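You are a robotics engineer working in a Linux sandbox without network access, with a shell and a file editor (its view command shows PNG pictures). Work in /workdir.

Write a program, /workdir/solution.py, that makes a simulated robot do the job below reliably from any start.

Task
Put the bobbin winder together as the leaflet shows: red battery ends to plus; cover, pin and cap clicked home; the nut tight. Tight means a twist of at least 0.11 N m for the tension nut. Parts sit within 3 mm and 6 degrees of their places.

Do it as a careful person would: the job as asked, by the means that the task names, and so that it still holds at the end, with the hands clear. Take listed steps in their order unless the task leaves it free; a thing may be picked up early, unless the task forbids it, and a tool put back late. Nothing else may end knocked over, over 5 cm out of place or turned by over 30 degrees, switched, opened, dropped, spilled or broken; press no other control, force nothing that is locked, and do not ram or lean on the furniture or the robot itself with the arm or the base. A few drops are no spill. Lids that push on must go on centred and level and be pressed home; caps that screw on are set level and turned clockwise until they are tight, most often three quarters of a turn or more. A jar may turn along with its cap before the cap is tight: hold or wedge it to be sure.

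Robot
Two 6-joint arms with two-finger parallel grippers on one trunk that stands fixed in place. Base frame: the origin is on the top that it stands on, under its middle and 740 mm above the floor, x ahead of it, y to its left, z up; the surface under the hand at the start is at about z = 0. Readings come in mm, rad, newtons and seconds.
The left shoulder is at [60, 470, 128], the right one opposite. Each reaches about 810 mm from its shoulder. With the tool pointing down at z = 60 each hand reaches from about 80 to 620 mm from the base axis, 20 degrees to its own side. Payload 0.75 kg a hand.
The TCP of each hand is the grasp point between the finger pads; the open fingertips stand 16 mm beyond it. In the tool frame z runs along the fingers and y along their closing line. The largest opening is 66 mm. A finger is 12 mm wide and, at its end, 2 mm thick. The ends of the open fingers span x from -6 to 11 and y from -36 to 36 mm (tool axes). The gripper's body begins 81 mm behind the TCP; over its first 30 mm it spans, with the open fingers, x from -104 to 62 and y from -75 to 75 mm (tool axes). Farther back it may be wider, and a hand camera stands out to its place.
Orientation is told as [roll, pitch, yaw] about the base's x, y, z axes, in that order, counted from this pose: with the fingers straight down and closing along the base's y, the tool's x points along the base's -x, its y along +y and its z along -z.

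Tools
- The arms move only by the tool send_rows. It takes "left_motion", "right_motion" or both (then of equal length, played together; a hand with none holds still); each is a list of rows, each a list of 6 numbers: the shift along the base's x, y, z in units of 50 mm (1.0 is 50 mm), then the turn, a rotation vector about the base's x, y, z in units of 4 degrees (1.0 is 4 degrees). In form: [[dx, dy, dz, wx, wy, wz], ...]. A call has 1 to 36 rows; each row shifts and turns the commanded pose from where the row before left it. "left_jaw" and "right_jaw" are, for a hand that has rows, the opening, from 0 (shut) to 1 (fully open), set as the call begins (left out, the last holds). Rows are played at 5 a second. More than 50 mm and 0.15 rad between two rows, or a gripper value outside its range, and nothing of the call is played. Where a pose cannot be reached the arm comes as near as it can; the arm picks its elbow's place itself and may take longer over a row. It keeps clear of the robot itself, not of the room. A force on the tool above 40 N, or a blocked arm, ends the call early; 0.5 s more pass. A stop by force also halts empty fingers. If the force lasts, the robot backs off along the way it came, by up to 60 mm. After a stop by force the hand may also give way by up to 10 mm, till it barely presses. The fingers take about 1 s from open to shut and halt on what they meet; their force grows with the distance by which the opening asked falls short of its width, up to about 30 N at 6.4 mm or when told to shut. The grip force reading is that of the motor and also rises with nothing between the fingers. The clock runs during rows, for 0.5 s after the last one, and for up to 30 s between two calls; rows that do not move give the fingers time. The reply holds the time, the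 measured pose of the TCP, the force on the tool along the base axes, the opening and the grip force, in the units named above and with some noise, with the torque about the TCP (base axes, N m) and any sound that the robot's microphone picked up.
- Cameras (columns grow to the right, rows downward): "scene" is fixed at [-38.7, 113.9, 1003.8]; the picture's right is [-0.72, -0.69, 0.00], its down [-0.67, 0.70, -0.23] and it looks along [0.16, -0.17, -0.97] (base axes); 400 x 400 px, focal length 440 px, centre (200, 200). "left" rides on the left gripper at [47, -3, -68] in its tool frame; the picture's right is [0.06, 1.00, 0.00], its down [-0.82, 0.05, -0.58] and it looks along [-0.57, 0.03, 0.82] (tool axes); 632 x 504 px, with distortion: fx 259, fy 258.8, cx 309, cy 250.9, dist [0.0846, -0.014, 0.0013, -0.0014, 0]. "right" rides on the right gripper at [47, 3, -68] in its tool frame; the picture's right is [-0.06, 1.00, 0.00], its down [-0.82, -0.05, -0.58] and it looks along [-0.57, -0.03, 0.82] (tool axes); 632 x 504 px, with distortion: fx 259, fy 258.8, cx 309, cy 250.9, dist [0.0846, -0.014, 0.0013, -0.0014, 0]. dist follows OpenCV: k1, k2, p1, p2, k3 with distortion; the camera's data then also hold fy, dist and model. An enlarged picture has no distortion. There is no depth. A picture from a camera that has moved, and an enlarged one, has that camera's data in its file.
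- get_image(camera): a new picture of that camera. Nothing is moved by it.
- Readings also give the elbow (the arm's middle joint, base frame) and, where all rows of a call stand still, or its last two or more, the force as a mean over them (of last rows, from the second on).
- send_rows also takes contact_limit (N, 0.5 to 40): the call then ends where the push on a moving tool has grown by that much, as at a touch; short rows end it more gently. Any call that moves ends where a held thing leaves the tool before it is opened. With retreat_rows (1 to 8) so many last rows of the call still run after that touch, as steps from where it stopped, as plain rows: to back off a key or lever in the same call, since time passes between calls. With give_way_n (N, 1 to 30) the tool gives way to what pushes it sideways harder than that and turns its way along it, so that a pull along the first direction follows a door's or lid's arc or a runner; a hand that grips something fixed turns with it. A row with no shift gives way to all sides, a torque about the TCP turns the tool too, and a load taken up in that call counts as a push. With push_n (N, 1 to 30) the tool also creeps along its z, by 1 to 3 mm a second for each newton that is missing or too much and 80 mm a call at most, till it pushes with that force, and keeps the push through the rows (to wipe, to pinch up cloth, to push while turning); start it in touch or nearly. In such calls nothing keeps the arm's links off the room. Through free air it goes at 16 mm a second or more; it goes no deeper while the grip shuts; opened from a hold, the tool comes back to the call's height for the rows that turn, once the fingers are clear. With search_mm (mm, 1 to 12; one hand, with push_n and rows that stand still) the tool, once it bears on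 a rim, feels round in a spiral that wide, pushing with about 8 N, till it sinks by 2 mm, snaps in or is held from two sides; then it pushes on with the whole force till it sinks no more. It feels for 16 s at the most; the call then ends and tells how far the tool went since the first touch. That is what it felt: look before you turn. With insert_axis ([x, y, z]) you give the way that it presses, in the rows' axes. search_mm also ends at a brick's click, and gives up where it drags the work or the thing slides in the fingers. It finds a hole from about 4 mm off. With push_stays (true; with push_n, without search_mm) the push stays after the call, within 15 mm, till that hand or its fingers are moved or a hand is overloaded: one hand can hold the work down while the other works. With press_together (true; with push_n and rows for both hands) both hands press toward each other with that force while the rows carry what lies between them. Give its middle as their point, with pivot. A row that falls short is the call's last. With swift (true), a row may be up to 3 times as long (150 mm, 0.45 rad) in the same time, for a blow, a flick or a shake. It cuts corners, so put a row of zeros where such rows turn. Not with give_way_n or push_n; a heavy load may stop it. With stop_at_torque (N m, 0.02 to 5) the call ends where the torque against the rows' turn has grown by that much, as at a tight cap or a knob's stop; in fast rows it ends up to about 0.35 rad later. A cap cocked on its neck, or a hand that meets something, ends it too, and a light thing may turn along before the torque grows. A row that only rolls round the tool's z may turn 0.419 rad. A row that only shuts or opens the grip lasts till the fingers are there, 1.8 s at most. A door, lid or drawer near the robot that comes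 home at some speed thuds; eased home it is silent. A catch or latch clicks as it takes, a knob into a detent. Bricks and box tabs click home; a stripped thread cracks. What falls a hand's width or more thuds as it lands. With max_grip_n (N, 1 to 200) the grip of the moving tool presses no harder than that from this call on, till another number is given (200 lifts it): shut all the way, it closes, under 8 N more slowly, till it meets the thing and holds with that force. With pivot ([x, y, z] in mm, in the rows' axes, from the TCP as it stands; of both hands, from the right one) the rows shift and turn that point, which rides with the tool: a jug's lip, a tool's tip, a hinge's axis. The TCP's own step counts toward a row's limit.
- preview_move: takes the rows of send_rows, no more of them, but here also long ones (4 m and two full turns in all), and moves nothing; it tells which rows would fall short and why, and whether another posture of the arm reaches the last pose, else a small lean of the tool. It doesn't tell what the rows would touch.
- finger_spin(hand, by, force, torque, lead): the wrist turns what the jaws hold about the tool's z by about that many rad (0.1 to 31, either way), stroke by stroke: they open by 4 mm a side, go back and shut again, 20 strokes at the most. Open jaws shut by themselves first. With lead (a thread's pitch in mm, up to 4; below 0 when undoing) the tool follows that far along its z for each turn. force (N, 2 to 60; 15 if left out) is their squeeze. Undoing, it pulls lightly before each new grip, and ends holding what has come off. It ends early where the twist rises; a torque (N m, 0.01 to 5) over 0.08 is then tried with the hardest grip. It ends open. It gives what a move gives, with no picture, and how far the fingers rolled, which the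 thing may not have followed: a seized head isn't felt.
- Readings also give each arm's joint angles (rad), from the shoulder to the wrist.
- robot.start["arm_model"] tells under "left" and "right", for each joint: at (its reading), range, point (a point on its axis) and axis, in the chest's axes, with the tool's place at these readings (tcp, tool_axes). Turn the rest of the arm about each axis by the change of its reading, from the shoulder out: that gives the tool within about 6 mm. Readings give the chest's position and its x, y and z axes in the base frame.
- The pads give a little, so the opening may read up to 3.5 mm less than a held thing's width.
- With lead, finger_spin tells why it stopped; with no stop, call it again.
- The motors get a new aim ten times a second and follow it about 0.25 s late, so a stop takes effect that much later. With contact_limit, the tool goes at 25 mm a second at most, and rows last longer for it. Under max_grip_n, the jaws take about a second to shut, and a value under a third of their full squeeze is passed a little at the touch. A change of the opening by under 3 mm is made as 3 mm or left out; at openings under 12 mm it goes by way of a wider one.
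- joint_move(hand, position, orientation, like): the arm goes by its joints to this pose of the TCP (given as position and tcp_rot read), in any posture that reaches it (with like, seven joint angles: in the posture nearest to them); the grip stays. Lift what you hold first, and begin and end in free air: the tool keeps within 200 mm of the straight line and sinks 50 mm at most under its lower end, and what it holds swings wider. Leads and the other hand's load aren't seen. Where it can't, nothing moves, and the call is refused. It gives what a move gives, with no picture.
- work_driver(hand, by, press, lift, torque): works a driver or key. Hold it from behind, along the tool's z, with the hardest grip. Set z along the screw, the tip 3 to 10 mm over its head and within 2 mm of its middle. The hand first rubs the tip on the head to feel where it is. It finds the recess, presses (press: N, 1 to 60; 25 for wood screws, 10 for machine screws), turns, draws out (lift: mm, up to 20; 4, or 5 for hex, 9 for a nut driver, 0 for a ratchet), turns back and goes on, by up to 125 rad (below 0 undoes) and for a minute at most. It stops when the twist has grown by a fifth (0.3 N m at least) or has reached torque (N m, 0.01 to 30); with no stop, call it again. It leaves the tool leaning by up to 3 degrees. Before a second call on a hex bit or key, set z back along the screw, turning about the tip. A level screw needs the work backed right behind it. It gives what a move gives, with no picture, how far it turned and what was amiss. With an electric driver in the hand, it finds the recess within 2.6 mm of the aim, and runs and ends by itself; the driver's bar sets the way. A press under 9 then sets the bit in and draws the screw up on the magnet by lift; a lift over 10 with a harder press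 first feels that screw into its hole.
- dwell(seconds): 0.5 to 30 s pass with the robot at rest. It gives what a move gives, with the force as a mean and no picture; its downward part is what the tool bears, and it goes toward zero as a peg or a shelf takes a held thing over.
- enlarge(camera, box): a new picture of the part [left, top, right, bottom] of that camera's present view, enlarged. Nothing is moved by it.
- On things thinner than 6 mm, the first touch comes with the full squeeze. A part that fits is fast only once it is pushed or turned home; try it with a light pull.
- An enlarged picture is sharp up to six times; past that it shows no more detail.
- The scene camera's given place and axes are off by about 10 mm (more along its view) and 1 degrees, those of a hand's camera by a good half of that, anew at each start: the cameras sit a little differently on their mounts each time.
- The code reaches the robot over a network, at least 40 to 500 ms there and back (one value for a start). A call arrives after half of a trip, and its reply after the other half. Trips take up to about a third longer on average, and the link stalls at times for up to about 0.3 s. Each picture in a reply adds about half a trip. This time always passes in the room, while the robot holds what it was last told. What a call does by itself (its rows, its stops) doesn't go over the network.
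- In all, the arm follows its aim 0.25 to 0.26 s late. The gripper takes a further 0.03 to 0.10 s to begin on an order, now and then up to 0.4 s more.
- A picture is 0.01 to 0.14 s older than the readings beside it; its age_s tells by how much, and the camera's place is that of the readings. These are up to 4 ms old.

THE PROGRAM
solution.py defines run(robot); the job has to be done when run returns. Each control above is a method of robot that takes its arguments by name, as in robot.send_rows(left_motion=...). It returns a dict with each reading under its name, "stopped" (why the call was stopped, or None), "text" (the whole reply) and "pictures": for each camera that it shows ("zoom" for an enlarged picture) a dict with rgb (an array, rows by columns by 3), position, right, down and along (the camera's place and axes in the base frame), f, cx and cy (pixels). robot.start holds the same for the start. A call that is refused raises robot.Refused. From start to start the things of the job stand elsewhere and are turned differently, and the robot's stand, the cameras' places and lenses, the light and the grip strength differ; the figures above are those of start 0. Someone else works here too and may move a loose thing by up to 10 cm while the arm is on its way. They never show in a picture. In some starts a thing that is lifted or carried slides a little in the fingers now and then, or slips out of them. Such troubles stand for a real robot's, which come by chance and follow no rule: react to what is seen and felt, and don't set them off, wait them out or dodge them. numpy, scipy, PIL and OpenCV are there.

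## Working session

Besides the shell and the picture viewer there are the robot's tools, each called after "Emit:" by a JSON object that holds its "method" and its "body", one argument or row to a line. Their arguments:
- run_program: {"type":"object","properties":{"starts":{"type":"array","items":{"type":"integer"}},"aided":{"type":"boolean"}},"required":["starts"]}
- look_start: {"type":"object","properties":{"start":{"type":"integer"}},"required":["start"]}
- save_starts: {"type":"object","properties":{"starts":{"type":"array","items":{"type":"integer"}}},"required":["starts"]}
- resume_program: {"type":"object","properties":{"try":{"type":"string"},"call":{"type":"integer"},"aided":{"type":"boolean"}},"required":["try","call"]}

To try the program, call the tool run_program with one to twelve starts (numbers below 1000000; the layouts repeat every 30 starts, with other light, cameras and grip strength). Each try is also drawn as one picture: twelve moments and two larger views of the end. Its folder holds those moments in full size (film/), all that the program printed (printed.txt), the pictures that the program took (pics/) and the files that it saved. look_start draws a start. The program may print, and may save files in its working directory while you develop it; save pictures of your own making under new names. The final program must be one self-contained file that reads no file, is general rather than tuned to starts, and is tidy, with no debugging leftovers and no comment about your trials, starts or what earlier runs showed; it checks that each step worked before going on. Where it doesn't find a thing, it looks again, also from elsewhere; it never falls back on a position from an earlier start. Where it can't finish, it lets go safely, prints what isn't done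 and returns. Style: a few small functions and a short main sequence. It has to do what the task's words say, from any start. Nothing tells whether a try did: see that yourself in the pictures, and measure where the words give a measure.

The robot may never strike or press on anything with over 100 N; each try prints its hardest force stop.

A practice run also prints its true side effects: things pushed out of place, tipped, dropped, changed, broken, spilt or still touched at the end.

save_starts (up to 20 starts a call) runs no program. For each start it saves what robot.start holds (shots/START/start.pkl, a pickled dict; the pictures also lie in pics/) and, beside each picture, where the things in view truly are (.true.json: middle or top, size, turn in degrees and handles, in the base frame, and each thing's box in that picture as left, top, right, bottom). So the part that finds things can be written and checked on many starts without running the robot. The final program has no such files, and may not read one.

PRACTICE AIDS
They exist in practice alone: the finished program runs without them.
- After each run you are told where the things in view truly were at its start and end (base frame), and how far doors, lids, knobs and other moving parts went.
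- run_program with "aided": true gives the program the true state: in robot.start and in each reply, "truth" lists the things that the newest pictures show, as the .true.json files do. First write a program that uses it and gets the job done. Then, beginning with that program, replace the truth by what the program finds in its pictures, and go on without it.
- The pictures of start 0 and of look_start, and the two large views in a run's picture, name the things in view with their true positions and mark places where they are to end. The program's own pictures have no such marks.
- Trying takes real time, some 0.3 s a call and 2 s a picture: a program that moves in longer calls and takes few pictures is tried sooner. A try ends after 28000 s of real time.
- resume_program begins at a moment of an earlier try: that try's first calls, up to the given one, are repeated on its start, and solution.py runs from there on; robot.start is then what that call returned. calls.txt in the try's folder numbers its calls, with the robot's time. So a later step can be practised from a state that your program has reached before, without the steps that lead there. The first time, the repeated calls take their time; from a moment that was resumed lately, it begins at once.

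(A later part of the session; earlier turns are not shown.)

Emit:
{"method": "run_program", "body": {
  "starts": [88,105,107,108,109,110,111,112,113,114,115,117],
  "aided": false
}}

```text
start 88: the program ran to its end; ended at 1270 s after 763 calls; force stops 0; side effects: none; picture: runs/040_start88/film.png
truly, at the start (base frame, mm): bobbin winder body middle [266.0, 176.0, 42.0], turned -140.0 degrees; battery middle [251.0, -49.0, 15.0], turned 143.0 degrees; battery middle [196.0, -47.0, 15.0], turned 143.0 degrees; spool rest middle [374.0, -110.0, 19.0], turned -92.0 degrees; piecing thread spool middle [440.0, -28.0, 28.0], turned 88.0 degrees; tension disc middle [311.0, -42.0, 18.0], turned -92.0 degrees; tension disc middle [309.0, -92.0, 18.0], turned -92.0 degrees; tension spring middle [307.0, -142.0, 15.0], turned -92.0 degrees; large bobbin middle [303.0, -242.0, 20.0], turned -92.0 degrees; battery cover middle [219.0, -169.0, 18.0], turned -51.0 degrees; spool pin middle [368.0, -245.0, 57.0], turned -92.0 degrees; spool cap middle [383.0, -333.0, 8.0], turned -158.0 degrees; tension nut middle [327.0, -194.0, 16.0], turned -7.0 degrees; grey parts tray middle [282.0, -141.0, 13.0], turned -92.0 degrees; bobbin winder leaflet middle [572.0, -3.0, 133.0], turned -90.0 degrees
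truly, at the end (base frame, mm): bobbin winder body middle [265.0, 177.0, 42.0], turned -140.0 degrees; spool rest middle [334.0, 220.0, 54.0], turned -80.0 degrees; piecing thread spool middle [333.0, 220.0, 85.0], turned -128.0 degrees; tension disc middle [247.0, 206.0, 48.0], turned -36.0 degrees; tension disc middle [247.0, 206.0, 52.0], turned -36.0 degrees; tension spring middle [247.0, 206.0, 61.0], turned 11.0 degrees; large bobbin middle [186.0, 154.0, 52.0], turned -65.0 degrees; battery cover middle [258.0, 123.0, 46.0], turned 40.0 degrees; spool cap middle [333.0, 220.0, 121.0], turned -95.0 degrees; tension nut middle [247.0, 206.0, 75.0], turned 159.0 degrees; grey parts tray middle [282.0, -140.0, 13.0], turned -92.0 degrees

start 105: the program ran to its end; ended at 1553 s after 865 calls; force stops 0; side effects: none; picture: runs/040_start105/film.png
truly, at the start (base frame, mm): bobbin winder body middle [143.0, 203.0, 42.0], turned -94.0 degrees; battery middle [164.0, -70.0, 15.0], turned 167.0 degrees; battery middle [110.0, -79.0, 15.0], turned 167.0 degrees; spool rest middle [296.0, -104.0, 19.0], turned -81.0 degrees; piecing thread spool middle [291.0, -168.0, 36.0], turned -9.0 degrees; tension disc middle [222.0, -51.0, 18.0], turned -81.0 degrees; tension disc middle [230.0, -100.0, 18.0], turned -81.0 degrees; tension spring middle [187.0, -185.0, 15.0], turned -68.0 degrees; large bobbin middle [254.0, -248.0, 20.0], turned -81.0 degrees; battery cover middle [133.0, -184.0, 18.0], turned -93.0 degrees; spool pin middle [318.0, -238.0, 57.0], turned -81.0 degrees; spool cap middle [294.0, 105.0, 8.0], turned 32.0 degrees; tension nut middle [190.0, -132.0, 16.0], turned -78.0 degrees; bobbin winder leaflet middle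 [479.0, 20.0, 133.0], turned -90.0 degrees; grey parts tray middle [213.0, -153.0, 13.0], turned -81.0 degrees
truly, at the end (base frame, mm): bobbin winder body middle [178.0, 202.0, 42.0], turned -98.0 degrees; spool rest middle [198.0, 279.0, 54.0], turned 157.0 degrees; piecing thread spool middle [199.0, 279.0, 85.0], turned -4.0 degrees; tension disc middle [145.0, 211.0, 48.0], turned -113.0 degrees; tension disc middle [145.0, 211.0, 52.0], turned 126.0 degrees; tension spring middle [146.0, 211.0, 61.0], turned 13.0 degrees; large bobbin middle [134.0, 131.0, 52.0], turned 38.0 degrees; battery cover middle [209.0, 157.0, 46.0], turned 82.0 degrees; spool cap middle [199.0, 279.0, 121.0], turned 37.0 degrees; tension nut middle [145.0, 211.0, 75.0], turned 75.0 degrees; grey parts tray middle [213.0, -153.0, 13.0], turned -81.0 degrees; bobbin winder leaflet middle [479.0, 20.0, 133.0], turned -90.0 degrees

start 107: the program ran to its end; ended at 1344 s after 759 calls; force stops 0; side effects: none; picture: runs/040_start107/film.png
truly, at the start (base frame, mm): bobbin winder body middle [267.0, 165.0, 42.0], turned -125.0 degrees; battery middle [240.0, -54.0, 15.0], turned 132.0 degrees; battery middle [185.0, -54.0, 15.0], turned 132.0 degrees; spool rest middle [366.0, -107.0, 19.0], turned -89.0 degrees; piecing thread spool middle [556.0, -239.0, 28.0], turned -170.0 degrees; tension disc middle [300.0, -43.0, 18.0], turned -89.0 degrees; tension disc middle [301.0, -93.0, 18.0], turned -89.0 degrees; tension spring middle [242.0, -110.0, 15.0], turned -174.0 degrees; large bobbin middle [302.0, -243.0, 20.0], turned -89.0 degrees; battery cover middle [212.0, -194.0, 18.0], turned -89.0 degrees; spool pin middle [367.0, -242.0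, 57.0], turned -89.0 degrees; spool cap middle [411.0, -331.0, 8.0], turned 53.0 degrees; tension nut middle [259.0, -149.0, 16.0], turned -168.0 degrees; grey parts tray middle [276.0, -143.0, 13.0], turned -89.0 degrees; bobbin winder leaflet middle [582.0, 24.0, 133.0], turned -91.0 degrees
truly, at the end (base frame, mm): bobbin winder body middle [266.0, 166.0, 42.0], turned -125.0 degrees; spool rest middle [320.0, 226.0, 54.0], turned 54.0 degrees; piecing thread spool middle [320.0, 226.0, 85.0], turned -144.0 degrees; tension disc middle [241.0, 189.0, 52.0], turned -6.0 degrees; large bobbin middle [195.0, 125.0, 52.0], turned -36.0 degrees; battery cover middle [272.0, 112.0, 46.0], turned 55.0 degrees; spool cap middle [320.0, 226.0, 121.0], turned 52.0 degrees; tension nut middle [241.0, 190.0, 75.0], turned 163.0 degrees; grey parts tray middle [276.0, -143.0, 13.0], turned -89.0 degrees

start 108: the program ran to its end; ended at 1657 s after 936 calls; force stops 0; side effects: none; picture: runs/040_start108/film.png
truly, at the start (base frame, mm): bobbin winder body middle [231.0, 109.0, 42.0], turned -93.0 degrees; battery middle [259.0, -150.0, 15.0], turned 164.0 degrees; battery middle [204.0, -150.0, 15.0], turned 164.0 degrees; spool rest middle [384.0, -205.0, 19.0], turned -90.0 degrees; piecing thread spool middle [384.0, -275.0, 36.0], turned -90.0 degrees; tension disc middle [319.0, -140.0, 18.0], turned -90.0 degrees; tension disc middle [319.0, -190.0, 18.0], turned -90.0 degrees; large bobbin middle [319.0, -340.0, 20.0], turned -90.0 degrees; battery cover middle [449.0, -257.0, 10.0], turned 85.0 degrees; spool pin middle [384.0, -340.0, 57.0], turned -90.0 degrees; spool cap middle [420.0, -34.0, 8.0], turned 156.0 degrees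; tension nut middle [277.0, -271.0, 16.0], turned -170.0 degrees; bobbin winder leaflet middle [579.0, -80.0, 133.0], turned -90.0 degrees; grey parts tray middle [294.0, -240.0, 13.0], turned -90.0 degrees
truly, at the end (base frame, mm): bobbin winder body middle [228.0, 111.0, 42.0], turned -95.0 degrees; spool rest middle [246.0, 190.0, 54.0], turned -49.0 degrees; piecing thread spool middle [245.0, 190.0, 85.0], turned 115.0 degrees; large bobbin middle [188.0, 39.0, 52.0], turned 39.0 degrees; battery cover middle [261.0, 68.0, 46.0], turned -95.0 degrees; spool cap middle [245.0, 190.0, 121.0], turned -16.0 degrees; tension nut middle [195.0, 119.0, 75.0], turned -82.0 degrees; grey parts tray middle [294.0, -240.0, 13.0], turned -90.0 degrees; bobbin winder leaflet middle [579.0, -80.0, 133.0], turned -90.0 degrees
1547s c865 the bobbin is not where it was

start 109: the program ran to its end; ended at 1726 s after 860 calls; force stops 0; side effects: none; picture: runs/040_start109/film.png
truly, at the start (base frame, mm): bobbin winder body middle [192.0, 147.0, 42.0], turned -84.0 degrees; battery middle [155.0, -55.0, 15.0], turned 141.0 degrees; battery middle [100.0, -56.0, 15.0], turned 141.0 degrees; spool rest middle [281.0, -109.0, 19.0], turned -89.0 degrees; piecing thread spool middle [328.0, 139.0, 28.0], turned -23.0 degrees; tension disc middle [215.0, -45.0, 18.0], turned -89.0 degrees; tension disc middle [215.0, -94.0, 18.0], turned -89.0 degrees; large bobbin middle [217.0, -244.0, 20.0], turned -89.0 degrees; battery cover middle [127.0, -196.0, 18.0], turned -89.0 degrees; spool pin middle [282.0, -244.0, 57.0], turned -89.0 degrees; spool cap middle [333.0, -191.0, 15.0], turned 120.0 degrees; tension nut middle [217.0, -194.0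, 16.0], turned -89.0 degrees; bobbin winder leaflet middle [473.0, 56.0, 133.0], turned -90.0 degrees; grey parts tray middle [191.0, -145.0, 13.0], turned -89.0 degrees
truly, at the end (base frame, mm): bobbin winder body middle [190.0, 146.0, 42.0], turned -84.0 degrees; spool rest middle [192.0, 226.0, 54.0], turned 95.0 degrees; piecing thread spool middle [192.0, 226.0, 85.0], turned -32.0 degrees; tension disc middle [156.0, 148.0, 52.0], turned 109.0 degrees; large bobbin middle [164.0, 69.0, 52.0], turned 93.0 degrees; battery cover middle [230.0, 110.0, 46.0], turned 95.0 degrees; spool cap middle [192.0, 226.0, 121.0], turned -21.0 degrees; tension nut middle [156.0, 148.0, 75.0], turned 75.0 degrees; grey parts tray middle [191.0, -145.0, 13.0], turned -89.0 degrees; bobbin winder leaflet middle [473.0, 56.0, 133.0], turned -90.0 degrees
980s c478 the cap is not where it was

start 110: the program ran to its end; ended at 1353 s after 803 calls; force stops 0; side effects: none; picture: runs/040_start110/film.png
truly, at the start (base frame, mm): bobbin winder body middle [217.0, 148.0, 42.0], turned 74.0 degrees; battery middle [259.0, -100.0, 15.0], turned 172.0 degrees; battery middle [204.0, -100.0, 15.0], turned 172.0 degrees; spool rest middle [384.0, -155.0, 19.0], turned -90.0 degrees; piecing thread spool middle [397.0, -225.0, 36.0], turned 38.0 degrees; tension disc middle [319.0, -90.0, 18.0], turned -90.0 degrees; tension disc middle [319.0, -140.0, 18.0], turned -90.0 degrees; tension spring middle [309.0, -236.0, 15.0], turned -75.0 degrees; large bobbin middle [319.0, -290.0, 20.0], turned -90.0 degrees; battery cover middle [528.0, -352.0, 10.0], turned 52.0 degrees; spool pin middle [384.0, -290.0, 57.0], turned -90.0 degrees; spool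 cap middle [384.0, -90.0, 23.0], turned -90.0 degrees; tension nut middle [242.0, -219.0, 16.0], turned -134.0 degrees; grey parts tray middle [294.0, -190.0, 13.0], turned -90.0 degrees; bobbin winder leaflet middle [573.0, -37.0, 133.0], turned -93.0 degrees
truly, at the end (base frame, mm): bobbin winder body middle [216.0, 149.0, 42.0], turned 75.0 degrees; spool rest middle [185.0, 75.0, 54.0], turned 179.0 degrees; piecing thread spool middle [186.0, 75.0, 85.0], turned 36.0 degrees; tension disc middle [248.0, 136.0, 48.0], turned 105.0 degrees; tension disc middle [248.0, 135.0, 52.0], turned 121.0 degrees; tension spring middle [247.0, 135.0, 61.0], turned 90.0 degrees; large bobbin middle [269.0, 212.0, 52.0], turned -31.0 degrees; battery cover middle [192.0, 197.0, 46.0], turned -105.0 degrees; spool cap middle [185.0, 75.0, 121.0], turned -121.0 degrees; tension nut middle [248.0, 135.0, 75.0], turned 145.0 degrees; grey parts tray middle [294.0, -190.0, 13.0], turned -90.0 degrees
306s c175 the cover has moved

start 111: the program ran to its end; ended at 1540 s after 938 calls; force stops 0; side effects: none; picture: runs/040_start111/film.png
truly, at the start (base frame, mm): bobbin winder body middle [179.0, 196.0, 42.0], turned 134.0 degrees; battery middle [167.0, -53.0, 15.0], turned 161.0 degrees; battery middle [112.0, -50.0, 15.0], turned 161.0 degrees; spool rest middle [289.0, -116.0, 19.0], turned -93.0 degrees; piecing thread spool middle [284.0, -185.0, 36.0], turned -93.0 degrees; tension disc middle [228.0, -47.0, 18.0], turned -93.0 degrees; tension disc middle [225.0, -97.0, 18.0], turned -93.0 degrees; tension spring middle [169.0, -177.0, 15.0], turned -104.0 degrees; large bobbin middle [216.0, -246.0, 20.0], turned -93.0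 degrees; battery cover middle [124.0, -152.0, 18.0], turned 80.0 degrees; spool pin middle [280.0, -250.0, 57.0], turned -93.0 degrees; spool cap middle [340.0, -49.0, 16.0], turned -179.0 degrees; tension nut middle [219.0, -196.0, 16.0], turned -93.0 degrees; bobbin winder leaflet middle [473.0, 41.0, 133.0], turned -91.0 degrees; grey parts tray middle [197.0, -145.0, 13.0], turned -93.0 degrees
truly, at the end (base frame, mm): bobbin winder body middle [180.0, 198.0, 42.0], turned 134.0 degrees; spool rest middle [228.0, 133.0, 54.0], turned -90.0 degrees; piecing thread spool middle [229.0, 133.0, 85.0], turned -80.0 degrees; tension disc middle [207.0, 218.0, 48.0], turned -46.0 degrees; tension disc middle [208.0, 218.0, 52.0], turned -105.0 degrees; tension spring middle [208.0, 218.0, 61.0], turned 156.0 degrees; large bobbin middle [151.0, 275.0, 52.0], turned 89.0 degrees; battery cover middle [126.0, 201.0, 46.0], turned -46.0 degrees; spool pin middle [228.0, 133.0, 85.0], turned 177.0 degrees; spool cap middle [228.0, 133.0, 121.0], turned -62.0 degrees; tension nut middle [207.0, 218.0, 75.0], turned 110.0 degrees; grey parts tray middle [197.0, -145.0, 13.0], turned -93.0 degrees; bobbin winder leaflet middle [473.0, 41.0, 133.0], turned -91.0 degrees
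274s c149 the second battery is not where it was
846s c493 the spool is not where it was

start 112: the program ran to its end; ended at 1495 s after 802 calls; force stops 0; side effects: none; picture: runs/040_start112/film.png
truly, at the start (base frame, mm): bobbin winder body middle [186.0, 193.0, 42.0], turned -89.0 degrees; battery middle [209.0, -50.0, 15.0], turned -175.0 degrees; battery middle [154.0, -50.0, 15.0], turned -175.0 degrees; spool rest middle [334.0, -105.0, 19.0], turned -90.0 degrees; piecing thread spool middle [387.0, -317.0, 28.0], turned -137.0 degrees; tension disc middle [269.0, -40.0, 18.0], turned -90.0 degrees; tension disc middle [269.0, -90.0, 18.0], turned -90.0 degrees; tension spring middle [270.0, -124.0, 15.0], turned 22.0 degrees; large bobbin middle [269.0, -240.0, 20.0], turned -90.0 degrees; battery cover middle [86.0, -218.0, 10.0], turned 92.0 degrees; spool pin middle [334.0, -240.0, 57.0], turned -90.0 degrees; spool cap middle [342.0, -14.0, 21.0], turned -117.0 degrees; tension nut middle [296.0, -189.0, 16.0], turned 22.0 degrees; bobbin winder leaflet middle [513.0, 72.0, 133.0], turned -95.0 degrees; grey parts tray middle [244.0, -140.0, 13.0], turned -90.0 degrees
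truly, at the end (base frame, mm): bobbin winder body middle [183.0, 195.0, 42.0], turned -91.0 degrees; spool rest middle [195.0, 275.0, 54.0], turned -92.0 degrees; piecing thread spool middle [194.0, 275.0, 85.0], turned -106.0 degrees; tension disc middle [150.0, 201.0, 48.0], turned -45.0 degrees; tension disc middle [150.0, 201.0, 52.0], turned -135.0 degrees; large bobbin middle [149.0, 121.0, 52.0], turned -91.0 degrees; battery cover middle [219.0, 155.0, 46.0], turned -91.0 degrees; spool cap middle [194.0, 275.0, 121.0], turned -67.0 degrees; tension nut middle [150.0, 201.0, 75.0], turned 139.0 degrees; grey parts tray middle [244.0, -139.0, 13.0], turned -90.0 degrees; bobbin winder leaflet middle [513.0, 72.0, 133.0], turned -95.0 degrees
299s c152 the second battery is not where it was

start 113: the program ran to its end; ended at 1008 s after 681 calls; force stops 0; side effects: none; picture: runs/040_start113/film.png
truly, at the start (base frame, mm): bobbin winder body middle [208.0, 211.0, 42.0], turned -133.0 degrees; battery middle [249.0, -55.0, 15.0], turned 141.0 degrees; battery middle [194.0, -55.0, 15.0], turned 141.0 degrees; spool rest middle [374.0, -110.0, 19.0], turned -90.0 degrees; piecing thread spool middle [405.0, 52.0, 28.0], turned -30.0 degrees; tension disc middle [309.0, -45.0, 18.0], turned -90.0 degrees; tension disc middle [309.0, -95.0, 18.0], turned -90.0 degrees; tension spring middle [267.0, -116.0, 15.0], turned -28.0 degrees; large bobbin middle [308.0, -245.0, 20.0], turned -90.0 degrees; battery cover middle [218.0, -195.0, 18.0], turned -90.0 degrees; spool pin middle [373.0, -245.0, 57.0], turned -90.0 degrees; spool cap middle [371.0, -176.0, 16.0], turned -34.0 degrees; tension nut middle [308.0, -195.0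, 16.0], turned -90.0 degrees; grey parts tray middle [283.0, -145.0, 13.0], turned -90.0 degrees; bobbin winder leaflet middle [565.0, 18.0, 133.0], turned -87.0 degrees
truly, at the end (base frame, mm): bobbin winder body middle [207.0, 213.0, 42.0], turned -134.0 degrees; spool rest middle [270.0, 263.0, 54.0], turned -75.0 degrees; piecing thread spool middle [270.0, 263.0, 85.0], turned 1.0 degrees; tension disc middle [186.0, 241.0, 48.0], turned -164.0 degrees; tension disc middle [186.0, 241.0, 52.0], turned 16.0 degrees; tension spring middle [186.0, 241.0, 61.0], turned -14.0 degrees; large bobbin middle [130.0, 183.0, 52.0], turned 31.0 degrees; battery cover middle [205.0, 159.0, 46.0], turned -134.0 degrees; spool cap middle [270.0, 263.0, 121.0], turned -91.0 degrees; tension nut middle [186.0, 240.0, 75.0], turned -126.0 degrees; grey parts tray middle [283.0, -145.0, 13.0], turned -90.0 degrees

start 114: the program ran to its end; ended at 1659 s after 981 calls; force stops 0; side effects: none; picture: runs/040_start114/film.png
truly, at the start (base frame, mm): bobbin winder body middle [165.0, 171.0, 42.0], turned -176.0 degrees; battery middle [209.0, -50.0, 15.0], turned 158.0 degrees; battery middle [154.0, -50.0, 15.0], turned 158.0 degrees; spool rest middle [334.0, -105.0, 19.0], turned -90.0 degrees; piecing thread spool middle [92.0, -138.0, 28.0], turned -109.0 degrees; tension disc middle [269.0, -40.0, 18.0], turned -90.0 degrees; tension disc middle [269.0, -90.0, 18.0], turned -90.0 degrees; tension spring middle [243.0, -142.0, 15.0], turned 23.0 degrees; large bobbin middle [269.0, -240.0, 20.0], turned -90.0 degrees; battery cover middle [179.0, -190.0, 18.0], turned -90.0 degrees; spool pin middle [334.0, -240.0, 57.0], turned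 -90.0 degrees; spool cap middle [334.0, -40.0, 23.0], turned -90.0 degrees; tension nut middle [247.0, -186.0, 16.0], turned -177.0 degrees; bobbin winder leaflet middle [530.0, 15.0, 133.0], turned -91.0 degrees; grey parts tray middle [244.0, -140.0, 13.0], turned -90.0 degrees
truly, at the end (base frame, mm): bobbin winder body middle [167.0, 173.0, 42.0], turned -177.0 degrees; spool rest middle [247.0, 167.0, 54.0], turned -87.0 degrees; piecing thread spool middle [247.0, 167.0, 85.0], turned 135.0 degrees; tension disc middle [170.0, 207.0, 48.0], turned -147.0 degrees; tension disc middle [170.0, 208.0, 52.0], turned -26.0 degrees; tension spring middle [170.0, 208.0, 61.0], turned 19.0 degrees; large bobbin middle [90.0, 202.0, 52.0], turned 4.0 degrees; battery cover middle [129.0, 135.0, 46.0], turned 3.0 degrees; spool cap middle [247.0, 167.0, 121.0], turned 123.0 degrees; tension nut middle [170.0, 207.0, 75.0], turned -170.0 degrees; grey parts tray middle [244.0, -139.0, 13.0], turned -90.0 degrees; bobbin winder leaflet middle [530.0, 15.0, 133.0], turned -91.0 degrees
320s c188 the second battery is not where it was
467s c265 the left arm cannot go straight there
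475s c267 the second battery cannot be brought there as it is held

start 115: the program ran to its end; ended at 1502 s after 1019 calls; force stops 0; side effects: none; picture: runs/040_start115/film.png
truly, at the start (base frame, mm): bobbin winder body middle [189.0, 139.0, 42.0], turned -114.0 degrees; battery middle [159.0, -100.0, 15.0], turned 148.0 degrees; battery middle [104.0, -100.0, 15.0], turned 148.0 degrees; spool rest middle [284.0, -155.0, 19.0], turned -90.0 degrees; piecing thread spool middle [292.0, -244.0, 36.0], turned -79.0 degrees; tension disc middle [219.0, -90.0, 18.0], turned -90.0 degrees; tension disc middle [219.0, -140.0, 18.0], turned -90.0 degrees; large bobbin middle [219.0, -290.0, 20.0], turned -90.0 degrees; battery cover middle [129.0, -240.0, 18.0], turned -90.0 degrees; spool pin middle [284.0, -290.0, 57.0], turned -90.0 degrees; spool cap middle [368.0, -334.0, 8.0], turned -112.0 degrees; tension nut middle [204.0, -185.0, 16.0], turned 126.0 degrees; bobbin winder leaflet middle [473.0, -49.0, 133.0], turned -90.0 degrees; grey parts tray middle [194.0, -190.0, 13.0], turned -90.0 degrees
truly, at the end (base frame, mm): bobbin winder body middle [186.0, 142.0, 42.0], turned -115.0 degrees; spool rest middle [231.0, 210.0, 54.0], turned -85.0 degrees; piecing thread spool middle [231.0, 210.0, 85.0], turned -134.0 degrees; tension disc middle [158.0, 161.0, 48.0], turned -71.0 degrees; tension disc middle [158.0, 161.0, 52.0], turned -71.0 degrees; tension spring middle [158.0, 161.0, 61.0], turned 63.0 degrees; large bobbin middle [124.0, 89.0, 52.0], turned -130.0 degrees; battery cover middle [202.0, 91.0, 46.0], turned -116.0 degrees; spool cap middle [230.0, 210.0, 121.0], turned 41.0 degrees; tension nut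 middle [158.0, 161.0, 75.0], turned 123.0 degrees; grey parts tray middle [194.0, -189.0, 13.0], turned -90.0 degrees; bobbin winder leaflet middle [473.0, -49.0, 133.0], turned -90.0 degrees
1134s c766 the spring is not where it was

start 117: the program ran to its end; ended at 1254 s after 750 calls; force stops 0; side effects: none; picture: runs/040_start117/film.png
truly, at the start (base frame, mm): bobbin winder body middle [154.0, 189.0, 42.0], turned -98.0 degrees; battery middle [159.0, -50.0, 15.0], turned 133.0 degrees; battery middle [104.0, -50.0, 15.0], turned 133.0 degrees; spool rest middle [284.0, -105.0, 19.0], turned -90.0 degrees; piecing thread spool middle [297.0, -364.0, 28.0], turned 128.0 degrees; tension disc middle [219.0, -40.0, 18.0], turned -90.0 degrees; tension disc middle [219.0, -90.0, 18.0], turned -90.0 degrees; large bobbin middle [219.0, -240.0, 20.0], turned -90.0 degrees; battery cover middle [129.0, -190.0, 18.0], turned -90.0 degrees; spool pin middle [284.0, -240.0, 57.0], turned -90.0 degrees; spool cap middle [293.0, 141.0, 8.0], turned 136.0 degrees; tension nut middle [219.0, -190.0, 16.0], turned -90.0 degrees; bobbin winder leaflet middle [458.0, -16.0, 133.0], turned -86.0 degrees; grey parts tray middle [194.0, -140.0, 13.0], turned -90.0 degrees
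truly, at the end (base frame, mm): bobbin winder body middle [186.0, 203.0, 42.0], turned -114.0 degrees; spool rest middle [228.0, 273.0, 54.0], turned 37.0 degrees; piecing thread spool middle [228.0, 273.0, 85.0], turned -60.0 degrees; tension disc middle [157.0, 221.0, 48.0], turned -39.0 degrees; tension disc middle [157.0, 222.0, 52.0], turned 111.0 degrees; tension spring middle [157.0, 222.0, 61.0], turned -172.0 degrees; large bobbin middle [125.0, 149.0, 52.0], turned -38.0 degrees; battery cover middle [203.0, 152.0, 46.0], turned -114.0 degrees; spool cap middle [228.0, 273.0, 121.0], turned 157.0 degrees; tension nut middle [157.0, 222.0, 75.0], turned -59.0 degrees; grey parts tray middle [194.0, -140.0, 13.0], turned -90.0 degrees; bobbin winder leaflet middle [458.0, -16.0, 133.0], turned -86.0 degrees
430s c241 the cover has moved
```

```bash
cd /workdir && for s in 88 105 107 108 109 110 111 112 113 114 115 117; do echo "== $s"; grep -E "SETBACK|left the tool|search_large|put together|not done|Not done" runs/040_start$s/log.txt | cut -c1-200; cat runs/040_start$s/printed.txt | tail -3 | cut -c1-200; done
```

```text
== 88
search_large scene [('body', None), ('tray', [268.0, -135.0, 0.0]), ('leaflet', [557.0, 2.0, 0.0])] t=12 cpu=9 call=11
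search_large right [('body', None)] t=25 cpu=13 call=14
search_large right [('body', None)] t=33 cpu=17 call=17
search_large right [('body', None)] t=42 cpu=21 call=20
search_large right [('body', None)] t=55 cpu=26 call=23
search_large left [('body', [266.0, 185.0, 0.0])] t=75 cpu=30 call=29
search_large scene [('body', [261.0, 175.0, 0.0]), ('leaflet', [566.0, -8.0, 0.0])] t=165 cpu=44 call=73
SETBACK the left arm was stopped
The bobbin winder is put together.
== 105
search_large right [('body', None), ('tray', [235.0, -151.0, 0.0]), ('leaflet', None)] t=17 cpu=9 call=13
search_large right [('body', None), ('leaflet', None)] t=29 cpu=14 call=16
search_large right [('body', [179.0, 164.0, 0.0]), ('leaflet', None)] t=40 cpu=20 call=19
search_large right [('leaflet', None)] t=54 cpu=22 call=22
search_large left [('leaflet', [459.0, 13.0, 0.0])] t=72 cpu=23 call=28
search_large right [('body', None), ('leaflet', [479.0, 15.0, 0.0])] t=171 cpu=37 call=74
search_large right [('body', None)] t=181 cpu=42 call=77
search_large right [('body', [141.0, 206.0, 0.0])] t=190 cpu=46 call=80
search_large right [('body', None)] t=381 cpu=140 call=180
search_large right [('body', None)] t=389 cpu=144 call=183
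search_large right [('body', [178.0, 205.0, 0.0])] t=397 cpu=147 call=186
SETBACK the left arm was stopped
The bobbin winder is put together.
== 107
search_large scene [('body', [275.0, 149.0, 0.0]), ('tray', [276.0, -160.0, 0.0]), ('leaflet', [587.0, 3.0, 0.0])] t=13 cpu=9 call=11
search_large scene [('body', [269.0, 171.0, 0.0]), ('leaflet', [585.0, 32.0, 0.0])] t=118 cpu=23 call=56
SETBACK the left arm was stopped
The bobbin winder is put together.
== 108
search_large scene [('body', [238.0, 88.0, 0.0]), ('tray', [306.0, -258.0, 0.0]), ('leaflet', [589.0, -97.0, 0.0])] t=13 cpu=9 call=11
search_large scene [('body', [230.0, 107.0, 0.0]), ('leaflet', [580.0, -78.0, 0.0])] t=110 cpu=23 call=53
SETBACK the left arm was stopped
SETBACK the bobbin is not where it was
The bobbin winder is put together.
1547s c865 the bobbin is not where it was
== 109
search_large scene [('body', [195.0, 142.0, 0.0]), ('tray', [195.0, -149.0, 0.0]), ('leaflet', [476.0, 51.0, 0.0])] t=14 cpu=9 call=11
search_large scene [('body', [182.0, 150.0, 0.0]), ('leaflet', [463.0, 63.0, 0.0])] t=119 cpu=24 call=53
SETBACK the cap is not where it was
SETBACK the left arm was stopped
The bobbin winder is put together.
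980s c478 the cap is not where it was
== 110
search_large scene [('body', [249.0, 152.0, 0.0]), ('tray', [321.0, -190.0, 0.0]), ('leaflet', [601.0, -42.0, 0.0])] t=12 cpu=9 call=11
search_large scene [('body', [207.0, 153.0, 0.0]), ('leaflet', [562.0, -36.0, 0.0])] t=105 cpu=23 call=53
SETBACK the cover has moved
SETBACK the left arm was stopped
The bobbin winder is put together.
306s c175 the cover has moved
== 111
search_large scene [('body', [173.0, 184.0, 0.0]), ('tray', [189.0, -159.0, 0.0]), ('leaflet', [465.0, 25.0, 0.0])] t=12 cpu=9 call=11
search_large scene [('body', [180.0, 198.0, 0.0]), ('leaflet', [469.0, 38.0, 0.0])] t=104 cpu=23 call=53
SETBACK the second battery is not where it was
SETBACK the spool is not where it was
SETBACK the left arm was stopped
The bobbin winder is put together.
274s c149 the second battery is not where it was
846s c493 the spool is not where it was
== 112
search_large scene [('body', [209.0, 202.0, 0.0]), ('tray', [266.0, -134.0, 0.0]), ('leaflet', [540.0, 79.0, 0.0])] t=14 cpu=9 call=11
search_large scene [('body', [184.0, 193.0, 0.0]), ('leaflet', [515.0, 78.0, 0.0])] t=116 cpu=23 call=53
SETBACK the second battery is not where it was
SETBACK the left arm was stopped
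The bobbin winder is put together.
299s c152 the second battery is not where it was
== 113
search_large scene [('body', [211.0, 225.0, 0.0]), ('tray', [291.0, -130.0, 0.0]), ('leaflet', [572.0, 36.0, 0.0])] t=10 cpu=9 call=11
search_large scene [('body', [202.0, 212.0, 0.0]), ('leaflet', [558.0, 15.0, 0.0])] t=96 cpu=22 call=53
SETBACK the left arm was stopped
The bobbin winder is put together.
== 114
search_large right [('body', None), ('tray', [245.0, -144.0, 0.0]), ('leaflet', [545.0, -14.0, 0.0])] t=19 cpu=9 call=13
search_large right [('body', None)] t=32 cpu=13 call=16
search_large right [('body', [200.0, 169.0, 0.0])] t=41 cpu=17 call=19
search_large right [('body', None), ('leaflet', None)] t=144 cpu=31 call=65
search_large right [('body', None), ('leaflet', [538.0, 12.0, 0.0])] t=154 cpu=37 call=68
search_large right [('body', [166.0, 172.0, 0.0])] t=165 cpu=41 call=71
SETBACK the second battery is not where it was
SETBACK the left arm cannot go straight there
SETBACK the second battery cannot be brought there as it is held
SETBACK the left arm was stopped
The bobbin winder is put together.
320s c188 the second battery is not where it was
467s c265 the left arm cannot go straight there
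475s c267 the second battery cannot be brought there as it is held
== 115
search_large right [('body', None), ('tray', [185.0, -201.0, 0.0]), ('leaflet', [464.0, -58.0, 0.0])] t=16 cpu=10 call=13
search_large right [('body', None)] t=29 cpu=13 call=16
search_large right [('body', [164.0, 150.0, 0.0])] t=37 cpu=18 call=19
search_large right [('body', None), ('leaflet', [480.0, -51.0, 0.0])] t=131 cpu=32 call=65
search_large right [('body', None)] t=141 cpu=36 call=68
search_large right [('body', [188.0, 148.0, 0.0])] t=150 cpu=40 call=71
SETBACK the spring is not where it was
SETBACK the left arm was stopped
The bobbin winder is put together.
1134s c766 the spring is not where it was
== 117
search_large scene [('body', [137.0, 182.0, 0.0]), ('tray', [175.0, -148.0, 0.0]), ('leaflet', [440.0, -26.0, 0.0])] t=11 cpu=9 call=11
search_large scene [('body', [154.0, 190.0, 0.0]), ('leaflet', [462.0, -13.0, 0.0])] t=103 cpu=23 call=53
search_large scene [('body', [187.0, 203.0, 0.0])] t=168 cpu=47 call=103
SETBACK the cover has moved
SETBACK the left arm was stopped
The bobbin winder is put together.
430s c241 the cover has moved
```

```bash
cd /workdir && cat src/40_arm.py src/50_bench.py
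```

```text
# ---------------------------------------------------------------- the arms

UPPER_ARM, FOREARM, HAND = np.array([59.55, 0, 300]), 300, 199.8
PAD_X, TIP_Z, OPEN, ROOM = 2.5, 16, 66, 9
LIMB, RIGHT_WALL = [drum(None, 30, 0, 330)], -545
LOWEST, HIGHEST = np.array([-60 * DEG, -1.2, 0.45, -2, 0.2, -3]), np.array([76.6 * DEG, 1.18, 2.95, 2, 2.15, 3])
SPARE = np.array([0.014, 0.05, 0.17, 0.1, 0.08, 0.1])
STIFFNESS = np.array([100, 120, 300, 45, 70, 40])
# Joint friction: how far the command leads a sliding joint, and a lead under which it only creeps.
LAG, CREEP = np.array([2, 0, 7, 3, 3.5, 1.5]) / 1000, np.array([2.4, 0, 5, 4, 5, 4]) / 1000


def fingertips(width):
    return grid((-2.6, 7.6), (-width / 2, width / 2), [TIP_Z])


def finger_model(width, colour="black", slack=0):
    tip = [(-2.6 - slack, 0.1 - slack, TIP_Z + slack), (7.6 + slack, 0.1 - slack, TIP_Z + slack),
           (-2.6 - slack, 1.6 + slack, TIP_Z + slack), (7.6 + slack, 1.6 + slack, TIP_Z + slack)]
    neck = [(-10.3 - slack, 2 - slack, -10), (12 + slack, 2 - slack, -10),
            (-8, 15.1 + slack, -10), (11.7 + slack, 15.1 + slack, -10)]
    root = [(-30, 3, -81), (25, 3, -81), (-25, 48, -81), (25, 48, -81)]
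    return [Piece(shade, [(x, side * (width / 2 + y), z) for x, y, z in corners])
            for side in (-1, 1) for shade, corners in ((colour, tip + neck), (None, neck + root))]


@lru_cache(None)
def hand_model(width):
    casing = [box(None, (-21, 0, -115), (166, 150, 68)), box(None, (0, 0, -195), (90, 90, 92))]
    return finger_model(width, None, 0.5) + casing


class Arm(Camera):
    """An arm with its hand and camera. Joint angles are as read; poses are true ones, by the calibration."""

    def __init__(self, robot, name):
        super().__init__(robot, name)
        self.side = 1 if name == "left" else -1
        self.shoulder = np.array([60, 470 * self.side, 128])
        self.errors = np.zeros(12)
        self.held, self.grip, self.tries = None, None, 0
        self.heard, self.mount, eye = "", np.eye(4), self.plain.eye
        self.read(robot.start)
        self.aim = self.joints
        self.mount = self.told_mount = inv(self.pose) @ eye

    def links(self, q):
        """The poses of the shoulder, the elbow, the wrist and the tool."""
        shoulder = shift(*self.shoulder) @ turn(z=q[0]) @ turn(y=q[1])
        elbow = shoulder @ shift(*UPPER_ARM) @ turn(y=q[2])
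        wrist = elbow @ shift(z=FOREARM) @ turn(z=q[3]) @ turn(y=q[4]) @ turn(z=q[5])
        return shoulder, elbow, wrist, wrist @ shift(z=HAND)

    def shapes(self):
        """The upper arm, the forearm and the hand, each as a model with its pose."""
        return [(LIMB, pose) for pose in self.links(self.joints)[:2]] + [(hand_model(round(self.width)), self.pose)]

    def angles(self, tool):
        x, y, z = tool[:3, 3] - HAND * tool[:3, 2] - self.shoulder
        upper, crook = norm(UPPER_ARM), np.arctan2(UPPER_ARM[0], UPPER_ARM[2])
        bend = np.arccos(np.clip((x * x + y * y + z * z - upper ** 2 - FOREARM ** 2) / (2 * upper * FOREARM), -1, 1))
        lean = np.arctan2(np.hypot(x, y), z) - np.arctan2(FOREARM * np.sin(bend), upper + FOREARM * np.cos(bend))
        w = (turn(z=np.arctan2(y, x)) @ turn(y=lean + bend)).T @ tool
        return np.array([np.arctan2(y, x), lean - crook, bend + crook, np.arctan2(w[1, 2], w[0, 2]),
                         np.arccos(np.clip(w[2, 2], -1, 1)), np.arctan2(w[2, 1], -w[2, 0])])

    def true_pose(self, q):
        return self.links(q + self.errors[:6])[-1] @ twist(self.errors[6:])

    def solve(self, pose, spare=0):
        """The joint angles for a pose; None where the arm cannot take it with a share of SPARE left over."""
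        q = self.angles(pose @ inv(twist(self.errors[6:]))) - self.errors[:6]
        inward = q * (-self.side, 1, 1, 1, 1, 1)
        in_range = ((LOWEST + spare * SPARE < inward) & (inward < HIGHEST - spare * SPARE)).all()
        return q if in_range and self.elbow_room(q) > -5 else None

    def elbow_room(self, q):
        """The gap between the elbow and the wall on the robot's right."""
        return self.shoulder[1] + np.sin(q[0]) * (UPPER_ARM @ (np.cos(q[1]), 0, np.sin(q[1]))) - 50 - RIGHT_WALL

    def read(self, reply):
        self.reply = reply
        tool = shift(*reply[self.name + "_position"])
        tool[:3, :3] = Rotation.from_euler("xyz", reply[self.name + "_tcp_rot"]).as_matrix()
        self.joints = self.angles(tool @ DOWN)
        self.width, self.load = reply[self.name + "_width"], reply[self.name + "_force"][2]
        self.torque = -np.dot(reply[self.name + "_wrist_torque"], (tool @ DOWN)[:3, 2])
        self.plain.eye = self.pose @ self.mount
        self.heard += "".join(line for line in reply["text"].splitlines() if line.startswith("heard"))

    @property
    def pose(self):
        return self.true_pose(self.joints)

    def friction(self, q):
        """The command's offset that bears the arm's weight, and the leads that slide and creep each joint."""
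        reach = norm(self.links(q)[2][:2, 3] - self.shoulder[:2])
        band = np.eye(6)[1] * (0.0065 + 2.5e-5 * reach)
        return np.array([0, -4.7e-5 * reach, -0.0065, 0, 0.0005, 0]), LAG + band, CREEP + 0.6 * band

    def leading(self, q, motion):
        weight, lag, _ = self.friction(q)
        return q + weight + lag * np.clip(motion / 0.004, -1, 1)

    def send(self, aims, opening=None, **options):
        """Commands these joint angles, a row each."""
        rows = []
        for a, b in zip([self.aim, *aims], aims):
            step = change(self.links(a)[-1], self.links(b)[-1])
            count = int(max(norm(step[:3]) / 45, norm(step[3:]) / (0.41 if (a[:5] == b[:5]).all() else 0.14))) + 1
            rows += [(step / count / np.repeat([50, 4 * DEG], 3)).tolist()] * count
        if opening is not None:
            options[self.name + "_jaw"] = float(np.clip(opening / OPEN, 0, 1))
        for first in range(0, len(rows), 36):
            try:
                self.read(self.robot.send_rows(**{self.name + "_motion": rows[first:first + 36]}, **options))
            except self.robot.Refused as refusal:
                raise Setback(f"the {self.name} arm refused a move ({refusal})") from refusal
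            if self.reply["stopped"] or "short" in self.reply["text"]:
                self.aim = self.joints
                raise Setback(f"the {self.name} arm was stopped")
        self.aim = aims[-1]

    def follow(self, path, opening=None, **options):
        """Takes the joints along a path, the command leading each by its friction."""
        aims = [self.leading(q, (q - before) * len(path)) for before, q in zip([self.joints, *path], path)]
        self.send(aims + aims[-1:], opening, **options)

    def line(self, start, goal, step):
        """The joint path of a straight move, or None."""
        move = change(start, goal)
        count = int(max(norm(move[:3]) / step, norm(move[3:]) / 0.08)) + 1
        path = [self.solve(shift(*start[:3, 3] + part[:3]) @ turn(*part[3:]) @ shift(*-start[:3, 3]) @ start)
                for part in np.linspace(0, move, count + 1)[1:]]
        return None if any(q is None for q in path) else path

    def move(self, goal, step=8, opening=None, **options):
        path = self.line(self.pose, goal, step)
        if path is None:
            raise Setback(f"the {self.name} arm cannot go straight there")
        self.follow(path, opening, **options)

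    def rise(self, height):
        """Goes straight up by that much, or as far as the arm can."""
        for share in 1, 0.8, 0.6, 0.4, 0.2:
            if path := self.line(self.pose, shift(z=share * height) @ self.pose, 5):
                return self.follow(path)

    def rest(self, rows=1, opening=None, **options):
        """Holds still with no push, while the jaws move."""
        self.send([self.joints + self.friction(self.joints)[0]] * rows, opening, **options)

    def settle(self, goal, point, within=0.4):
        """Brings a point of the tool to where it is at goal; joints that are far off slide, the others creep."""
        target = self.solve(goal)
        for _ in range(0 if target is None else 8):
            off = change(self.pose @ shift(*point), goal @ shift(*point))
            if norm(off[:2]) < within and abs(off[2]) < 2 and norm(off[3:]) < 0.015:
                break
            miss = target - self.joints
            weight, lag, creep = self.friction(self.joints)
            lead = np.where(np.abs(miss) > 0.004, miss + lag * np.sign(miss), creep * np.clip(miss / 0.001, -1, 1))
            self.send([self.joints + weight + lead] * 5)

    def lower(self, goal, point, stops, free=np.inf, force=7):
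        """Goes down toward goal, pausing at the heights in stops, till something bears the hand; tells if it did.

        Above the height free it steers so that a point of the tool comes straight down.
        """
        height, steer, idle = change(goal, self.pose)[2], np.zeros(2), self.load
        for stop, limit in np.broadcast(stops, force):
            if stop > min(height, change(goal, self.pose)[2]) - 0.5:
                continue
            path = self.line(shift(*steer, height) @ goal, shift(*steer, stop) @ goal, 2.01)
            if path is None:
                raise Setback(f"the {self.name} arm cannot go straight down there")
            motion = self.angles(shift(z=stop - 12) @ goal) - self.angles(shift(z=stop) @ goal)
            self.send([self.leading(q, motion) for q in path])
            height, off = stop, change(goal @ shift(*point), self.pose @ shift(*point))
            if stop > free:
                steer, idle = np.clip(steer - 0.7 * off[:2], -2.5, 2.5), self.load
            elif self.load - idle > limit:
                return True
        return False

    def press(self, goal, point, force):
        """Pushes straight down above goal, ever harder till the load passes force or a catch is heard."""
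        for push in range(7, 32, 2):
            if self.heard or self.load > force:
                break
            level = shift(z=change(goal, self.pose)[2] - 0.5) @ goal
            q = self.angles(level @ inv(twist(self.errors[6:]))) - self.errors[:6]
            sink = [(apply(self.true_pose(q) - self.true_pose(q + d), point))[2] / 0.1 for d in np.eye(6) * 1e-4]
            motion = self.angles(shift(z=-12) @ level) - self.angles(level)
            aim = self.leading(q, motion) + push * np.array(sink) / STIFFNESS
            self.send(list(np.linspace(self.aim, aim, 4)[1:]) + [aim])

    def roll(self, angle, pace=0.4, **options):
        """Turns the last joint alone to that angle, by pace a row; tells if it got there."""
        count = int(abs(angle - self.aim[5]) / pace) + 1
        try:
            self.send([np.r_[self.aim[:5], a] for a in np.linspace(self.aim[5], angle, count + 1)[1:]], **options)
        except Setback:
            return False
        return True

    def anchor(self):
        """The robot's commanded pose drifts from the one reckoned here; a joint move sets it anew."""
        tool = self.links(self.aim)[-1]
        with suppress(self.robot.Refused):
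            self.read(self.robot.joint_move(
                hand=self.name, position=tool[:3, 3].tolist(), like=self.reply[self.name + "_joint angles"],
                orientation=Rotation.from_matrix((tool @ DOWN)[:3, :3]).as_euler("xyz").tolist()))

    def picture(self, points=None):
        picture = self.shoot(points)
        view = View(picture)
        self.joints = view.joints = self.angles(told_camera(picture) @ inv(self.told_mount))
        view.eye = self.pose @ self.mount
        view.screens = [(hand_model(round(self.width))[:4], self.pose)]
        return view


# ---------------------------------------------------------------- what stands where, and ways around it

# The robot's trunk with its leaning mast and its head, and the arms' feet.
FRAME = [drum(None, 50, 0, 70), drum(None, 42, 70, 135), box(None, (-120, 0, 642), (84, 106, 76)),
         Piece(None, np.r_[drum(None, 26, 100, 101).corners, drum(None, 26, 630, 631, -172).corners]),
         *(drum(None, *size, 60, y) for size in ((98, 0, 75), (55, 75, 170)) for y in (-470, 470))]


class Bench:
    """The two arms and what is known of the things."""

    def __init__(self, robot):
        self.scene, self.left, self.right = Camera(robot, "scene"), Arm(robot, "left"), Arm(robot, "right")
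        self.arms, self.things = (self.left, self.right), make_things()
        self.body, self.tray, self.leaflet = (self.things[name] for name in ("body", "tray", "leaflet"))
        self.parts = [self.things[name] for name in SEATS]
        self.sightings, self.leans = [], {}
        self.random, self.variety, self.shaken = np.random.default_rng(0), 0, False

    def standing(self, *but):
        """The things whose place is known and that are in no hand."""
        return [t for t in self.things.values()
                if t.pose is not None and t not in (self.left.held, self.right.held, *but)]

    def loose(self):
        """The parts that are neither fitted nor in a hand."""
        return [part for part in self.parts if part.seat is None and part not in (self.left.held, self.right.held)]

    def cloud(self, *but):
        return np.vstack([piece.cloud for piece in FRAME] + [apply(t.pose, t.cloud) for t in self.standing(*but)])

    def floor(self, points):
        """The height of the flat surface under each point."""
        height, cover = np.zeros(len(points)), self.things["cover"]
        surfaces = [(self.tray, (140, 130), TRAY_FLOOR), (self.body, (120, 70), DECK)]
        surfaces += [(cover, (64, 17), DECK + cover.height)] * (cover.seat is not None)
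        for thing, half, level in surfaces:
            if thing.pose is not None:
                height[(np.abs(apply(inv(thing.pose), points)[:, :2]) < half).all(1)] = level
        return height

    def put(self, thing, pose):
        """Notes a thing's new pose; the fitted parts go with the body."""
        thing.pose = pose
        for part in self.parts:
            if part.seat is not None and thing is self.body:
                part.pose = None if pose is None else pose @ part.seat

    def lose(self, thing, why):
        """Notes that the thing is not where it was taken to be, and returns the setback to raise."""
        thing.missed.append(thing.pose)
        self.put(thing, None)
        return Setback(f"the {thing.name} {why}")

    def clearance(self, arm, tool, cloud, opening=None):
        """The least gap between the room and the hand with its load; given an opening, for the bare hand at work."""
        shapes = [(hand_model(round(opening or arm.width)), tool)]
        shapes += [(arm.held.model, tool @ arm.grip)] if arm.held and not opening else []
        back_wall = 590 if self.leaflet.pose is None else self.leaflet.pose[0, 3] + 105
        gap = min(30, 3 * arm.elbow_room(arm.angles(tool)))
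        for model, pose in shapes:
            local = apply(inv(pose), cloud[distance(cloud, pose[:3, 3]) < 260])
            for piece in model:
                corners, near = apply(pose, piece.corners), local[distance(local, piece.middle) < piece.radius + 30]
                above_table = corners[piece.corners[:, 2] < (0 if opening else np.inf), 2].min()
                gap = min(gap, above_table, back_wall - corners[:, 0].max(), corners[:, 1].min() - RIGHT_WALL,
                          piece.gap(near).min() if len(near) else 30)
        return gap


def raised(arm, q, height):
    """Joint angles with the hand about so much higher."""
    lifted = arm.solve(shift(z=height) @ arm.true_pose(q))
    return q - np.eye(6)[1] * height / 450 if lifted is None else lifted


def route(bench, arm, goal):
    """A clear joint path from where the arm is to the joint angles goal."""
    cloud, start = bench.cloud(), arm.joints
    ends = arm.true_pose(start), arm.true_pose(goal)
    rooms = [(tool[:3, 3], min(bench.clearance(arm, tool, cloud), 20) - 4) for tool in ends]

    def clear(q):
        tool = arm.true_pose(q)
        needed = min(18, *[room + 0.15 * norm(tool[:3, 3] - end) for end, room in rooms])
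        return bench.clearance(arm, tool, cloud) > needed

    def path_by(stops):
        path = []
        for a, b in zip([start, *stops], [*stops, goal]):
            count = int(max(np.abs((b - a) / (0.06, 0.06, 0.07, 0.1, 0.1, 0.12))) + 1)
            path += list(np.linspace(a, b, count + 1)[1:])
        return path if all(clear(q) for q in path[1::2] + path[::2]) else None

    for up, down in (0, 0), (40, 40), (90, 40), (40, 90), (90, 90), (150, 90), (90, 150), (150, 150):
        if path := path_by([raised(arm, q, height) for q, height in ((start, up), (goal, down)) if height]):
            return path
    for _ in range(400):
        heading, reach, height, yaw = bench.random.uniform((0.2, 280, 160, -2), (1.3, 480, 300, 2))
        above = shift(*arm.shoulder[:2], height) @ turn(z=-arm.side * heading) @ shift(reach)
        over = arm.solve(above @ turn(z=yaw) @ DOWN)
        first, last = (arm.solve(shift(*bench.random.uniform((-110, -80, 20), (30, 80, 130))) @ arm.true_pose(q))
                       for q in (start, goal))
        if path := path_by([q for q in (first, over, last) if q is not None and bench.random.random() < 0.8]):
            return path
    raise Setback(f"no clear way for the {arm.name} arm")


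def travel(bench, arm, pose, opening=None):
    goal = arm.solve(pose)
    if goal is None:
        raise Setback(f"out of the {arm.name} arm's reach")
    arm.follow(route(bench, arm, goal), opening)
    arm.anchor()


def park(bench, arm):
    pose = shift(330, 400 * arm.side, 210) @ turn(z=-0.3 * arm.side) @ DOWN
    if norm(arm.pose[:3, 3] - pose[:3, 3]) > 40:
        travel(bench, arm, pose)


def park_both(bench):
    for arm in bench.arms:
        park(bench, arm)
```

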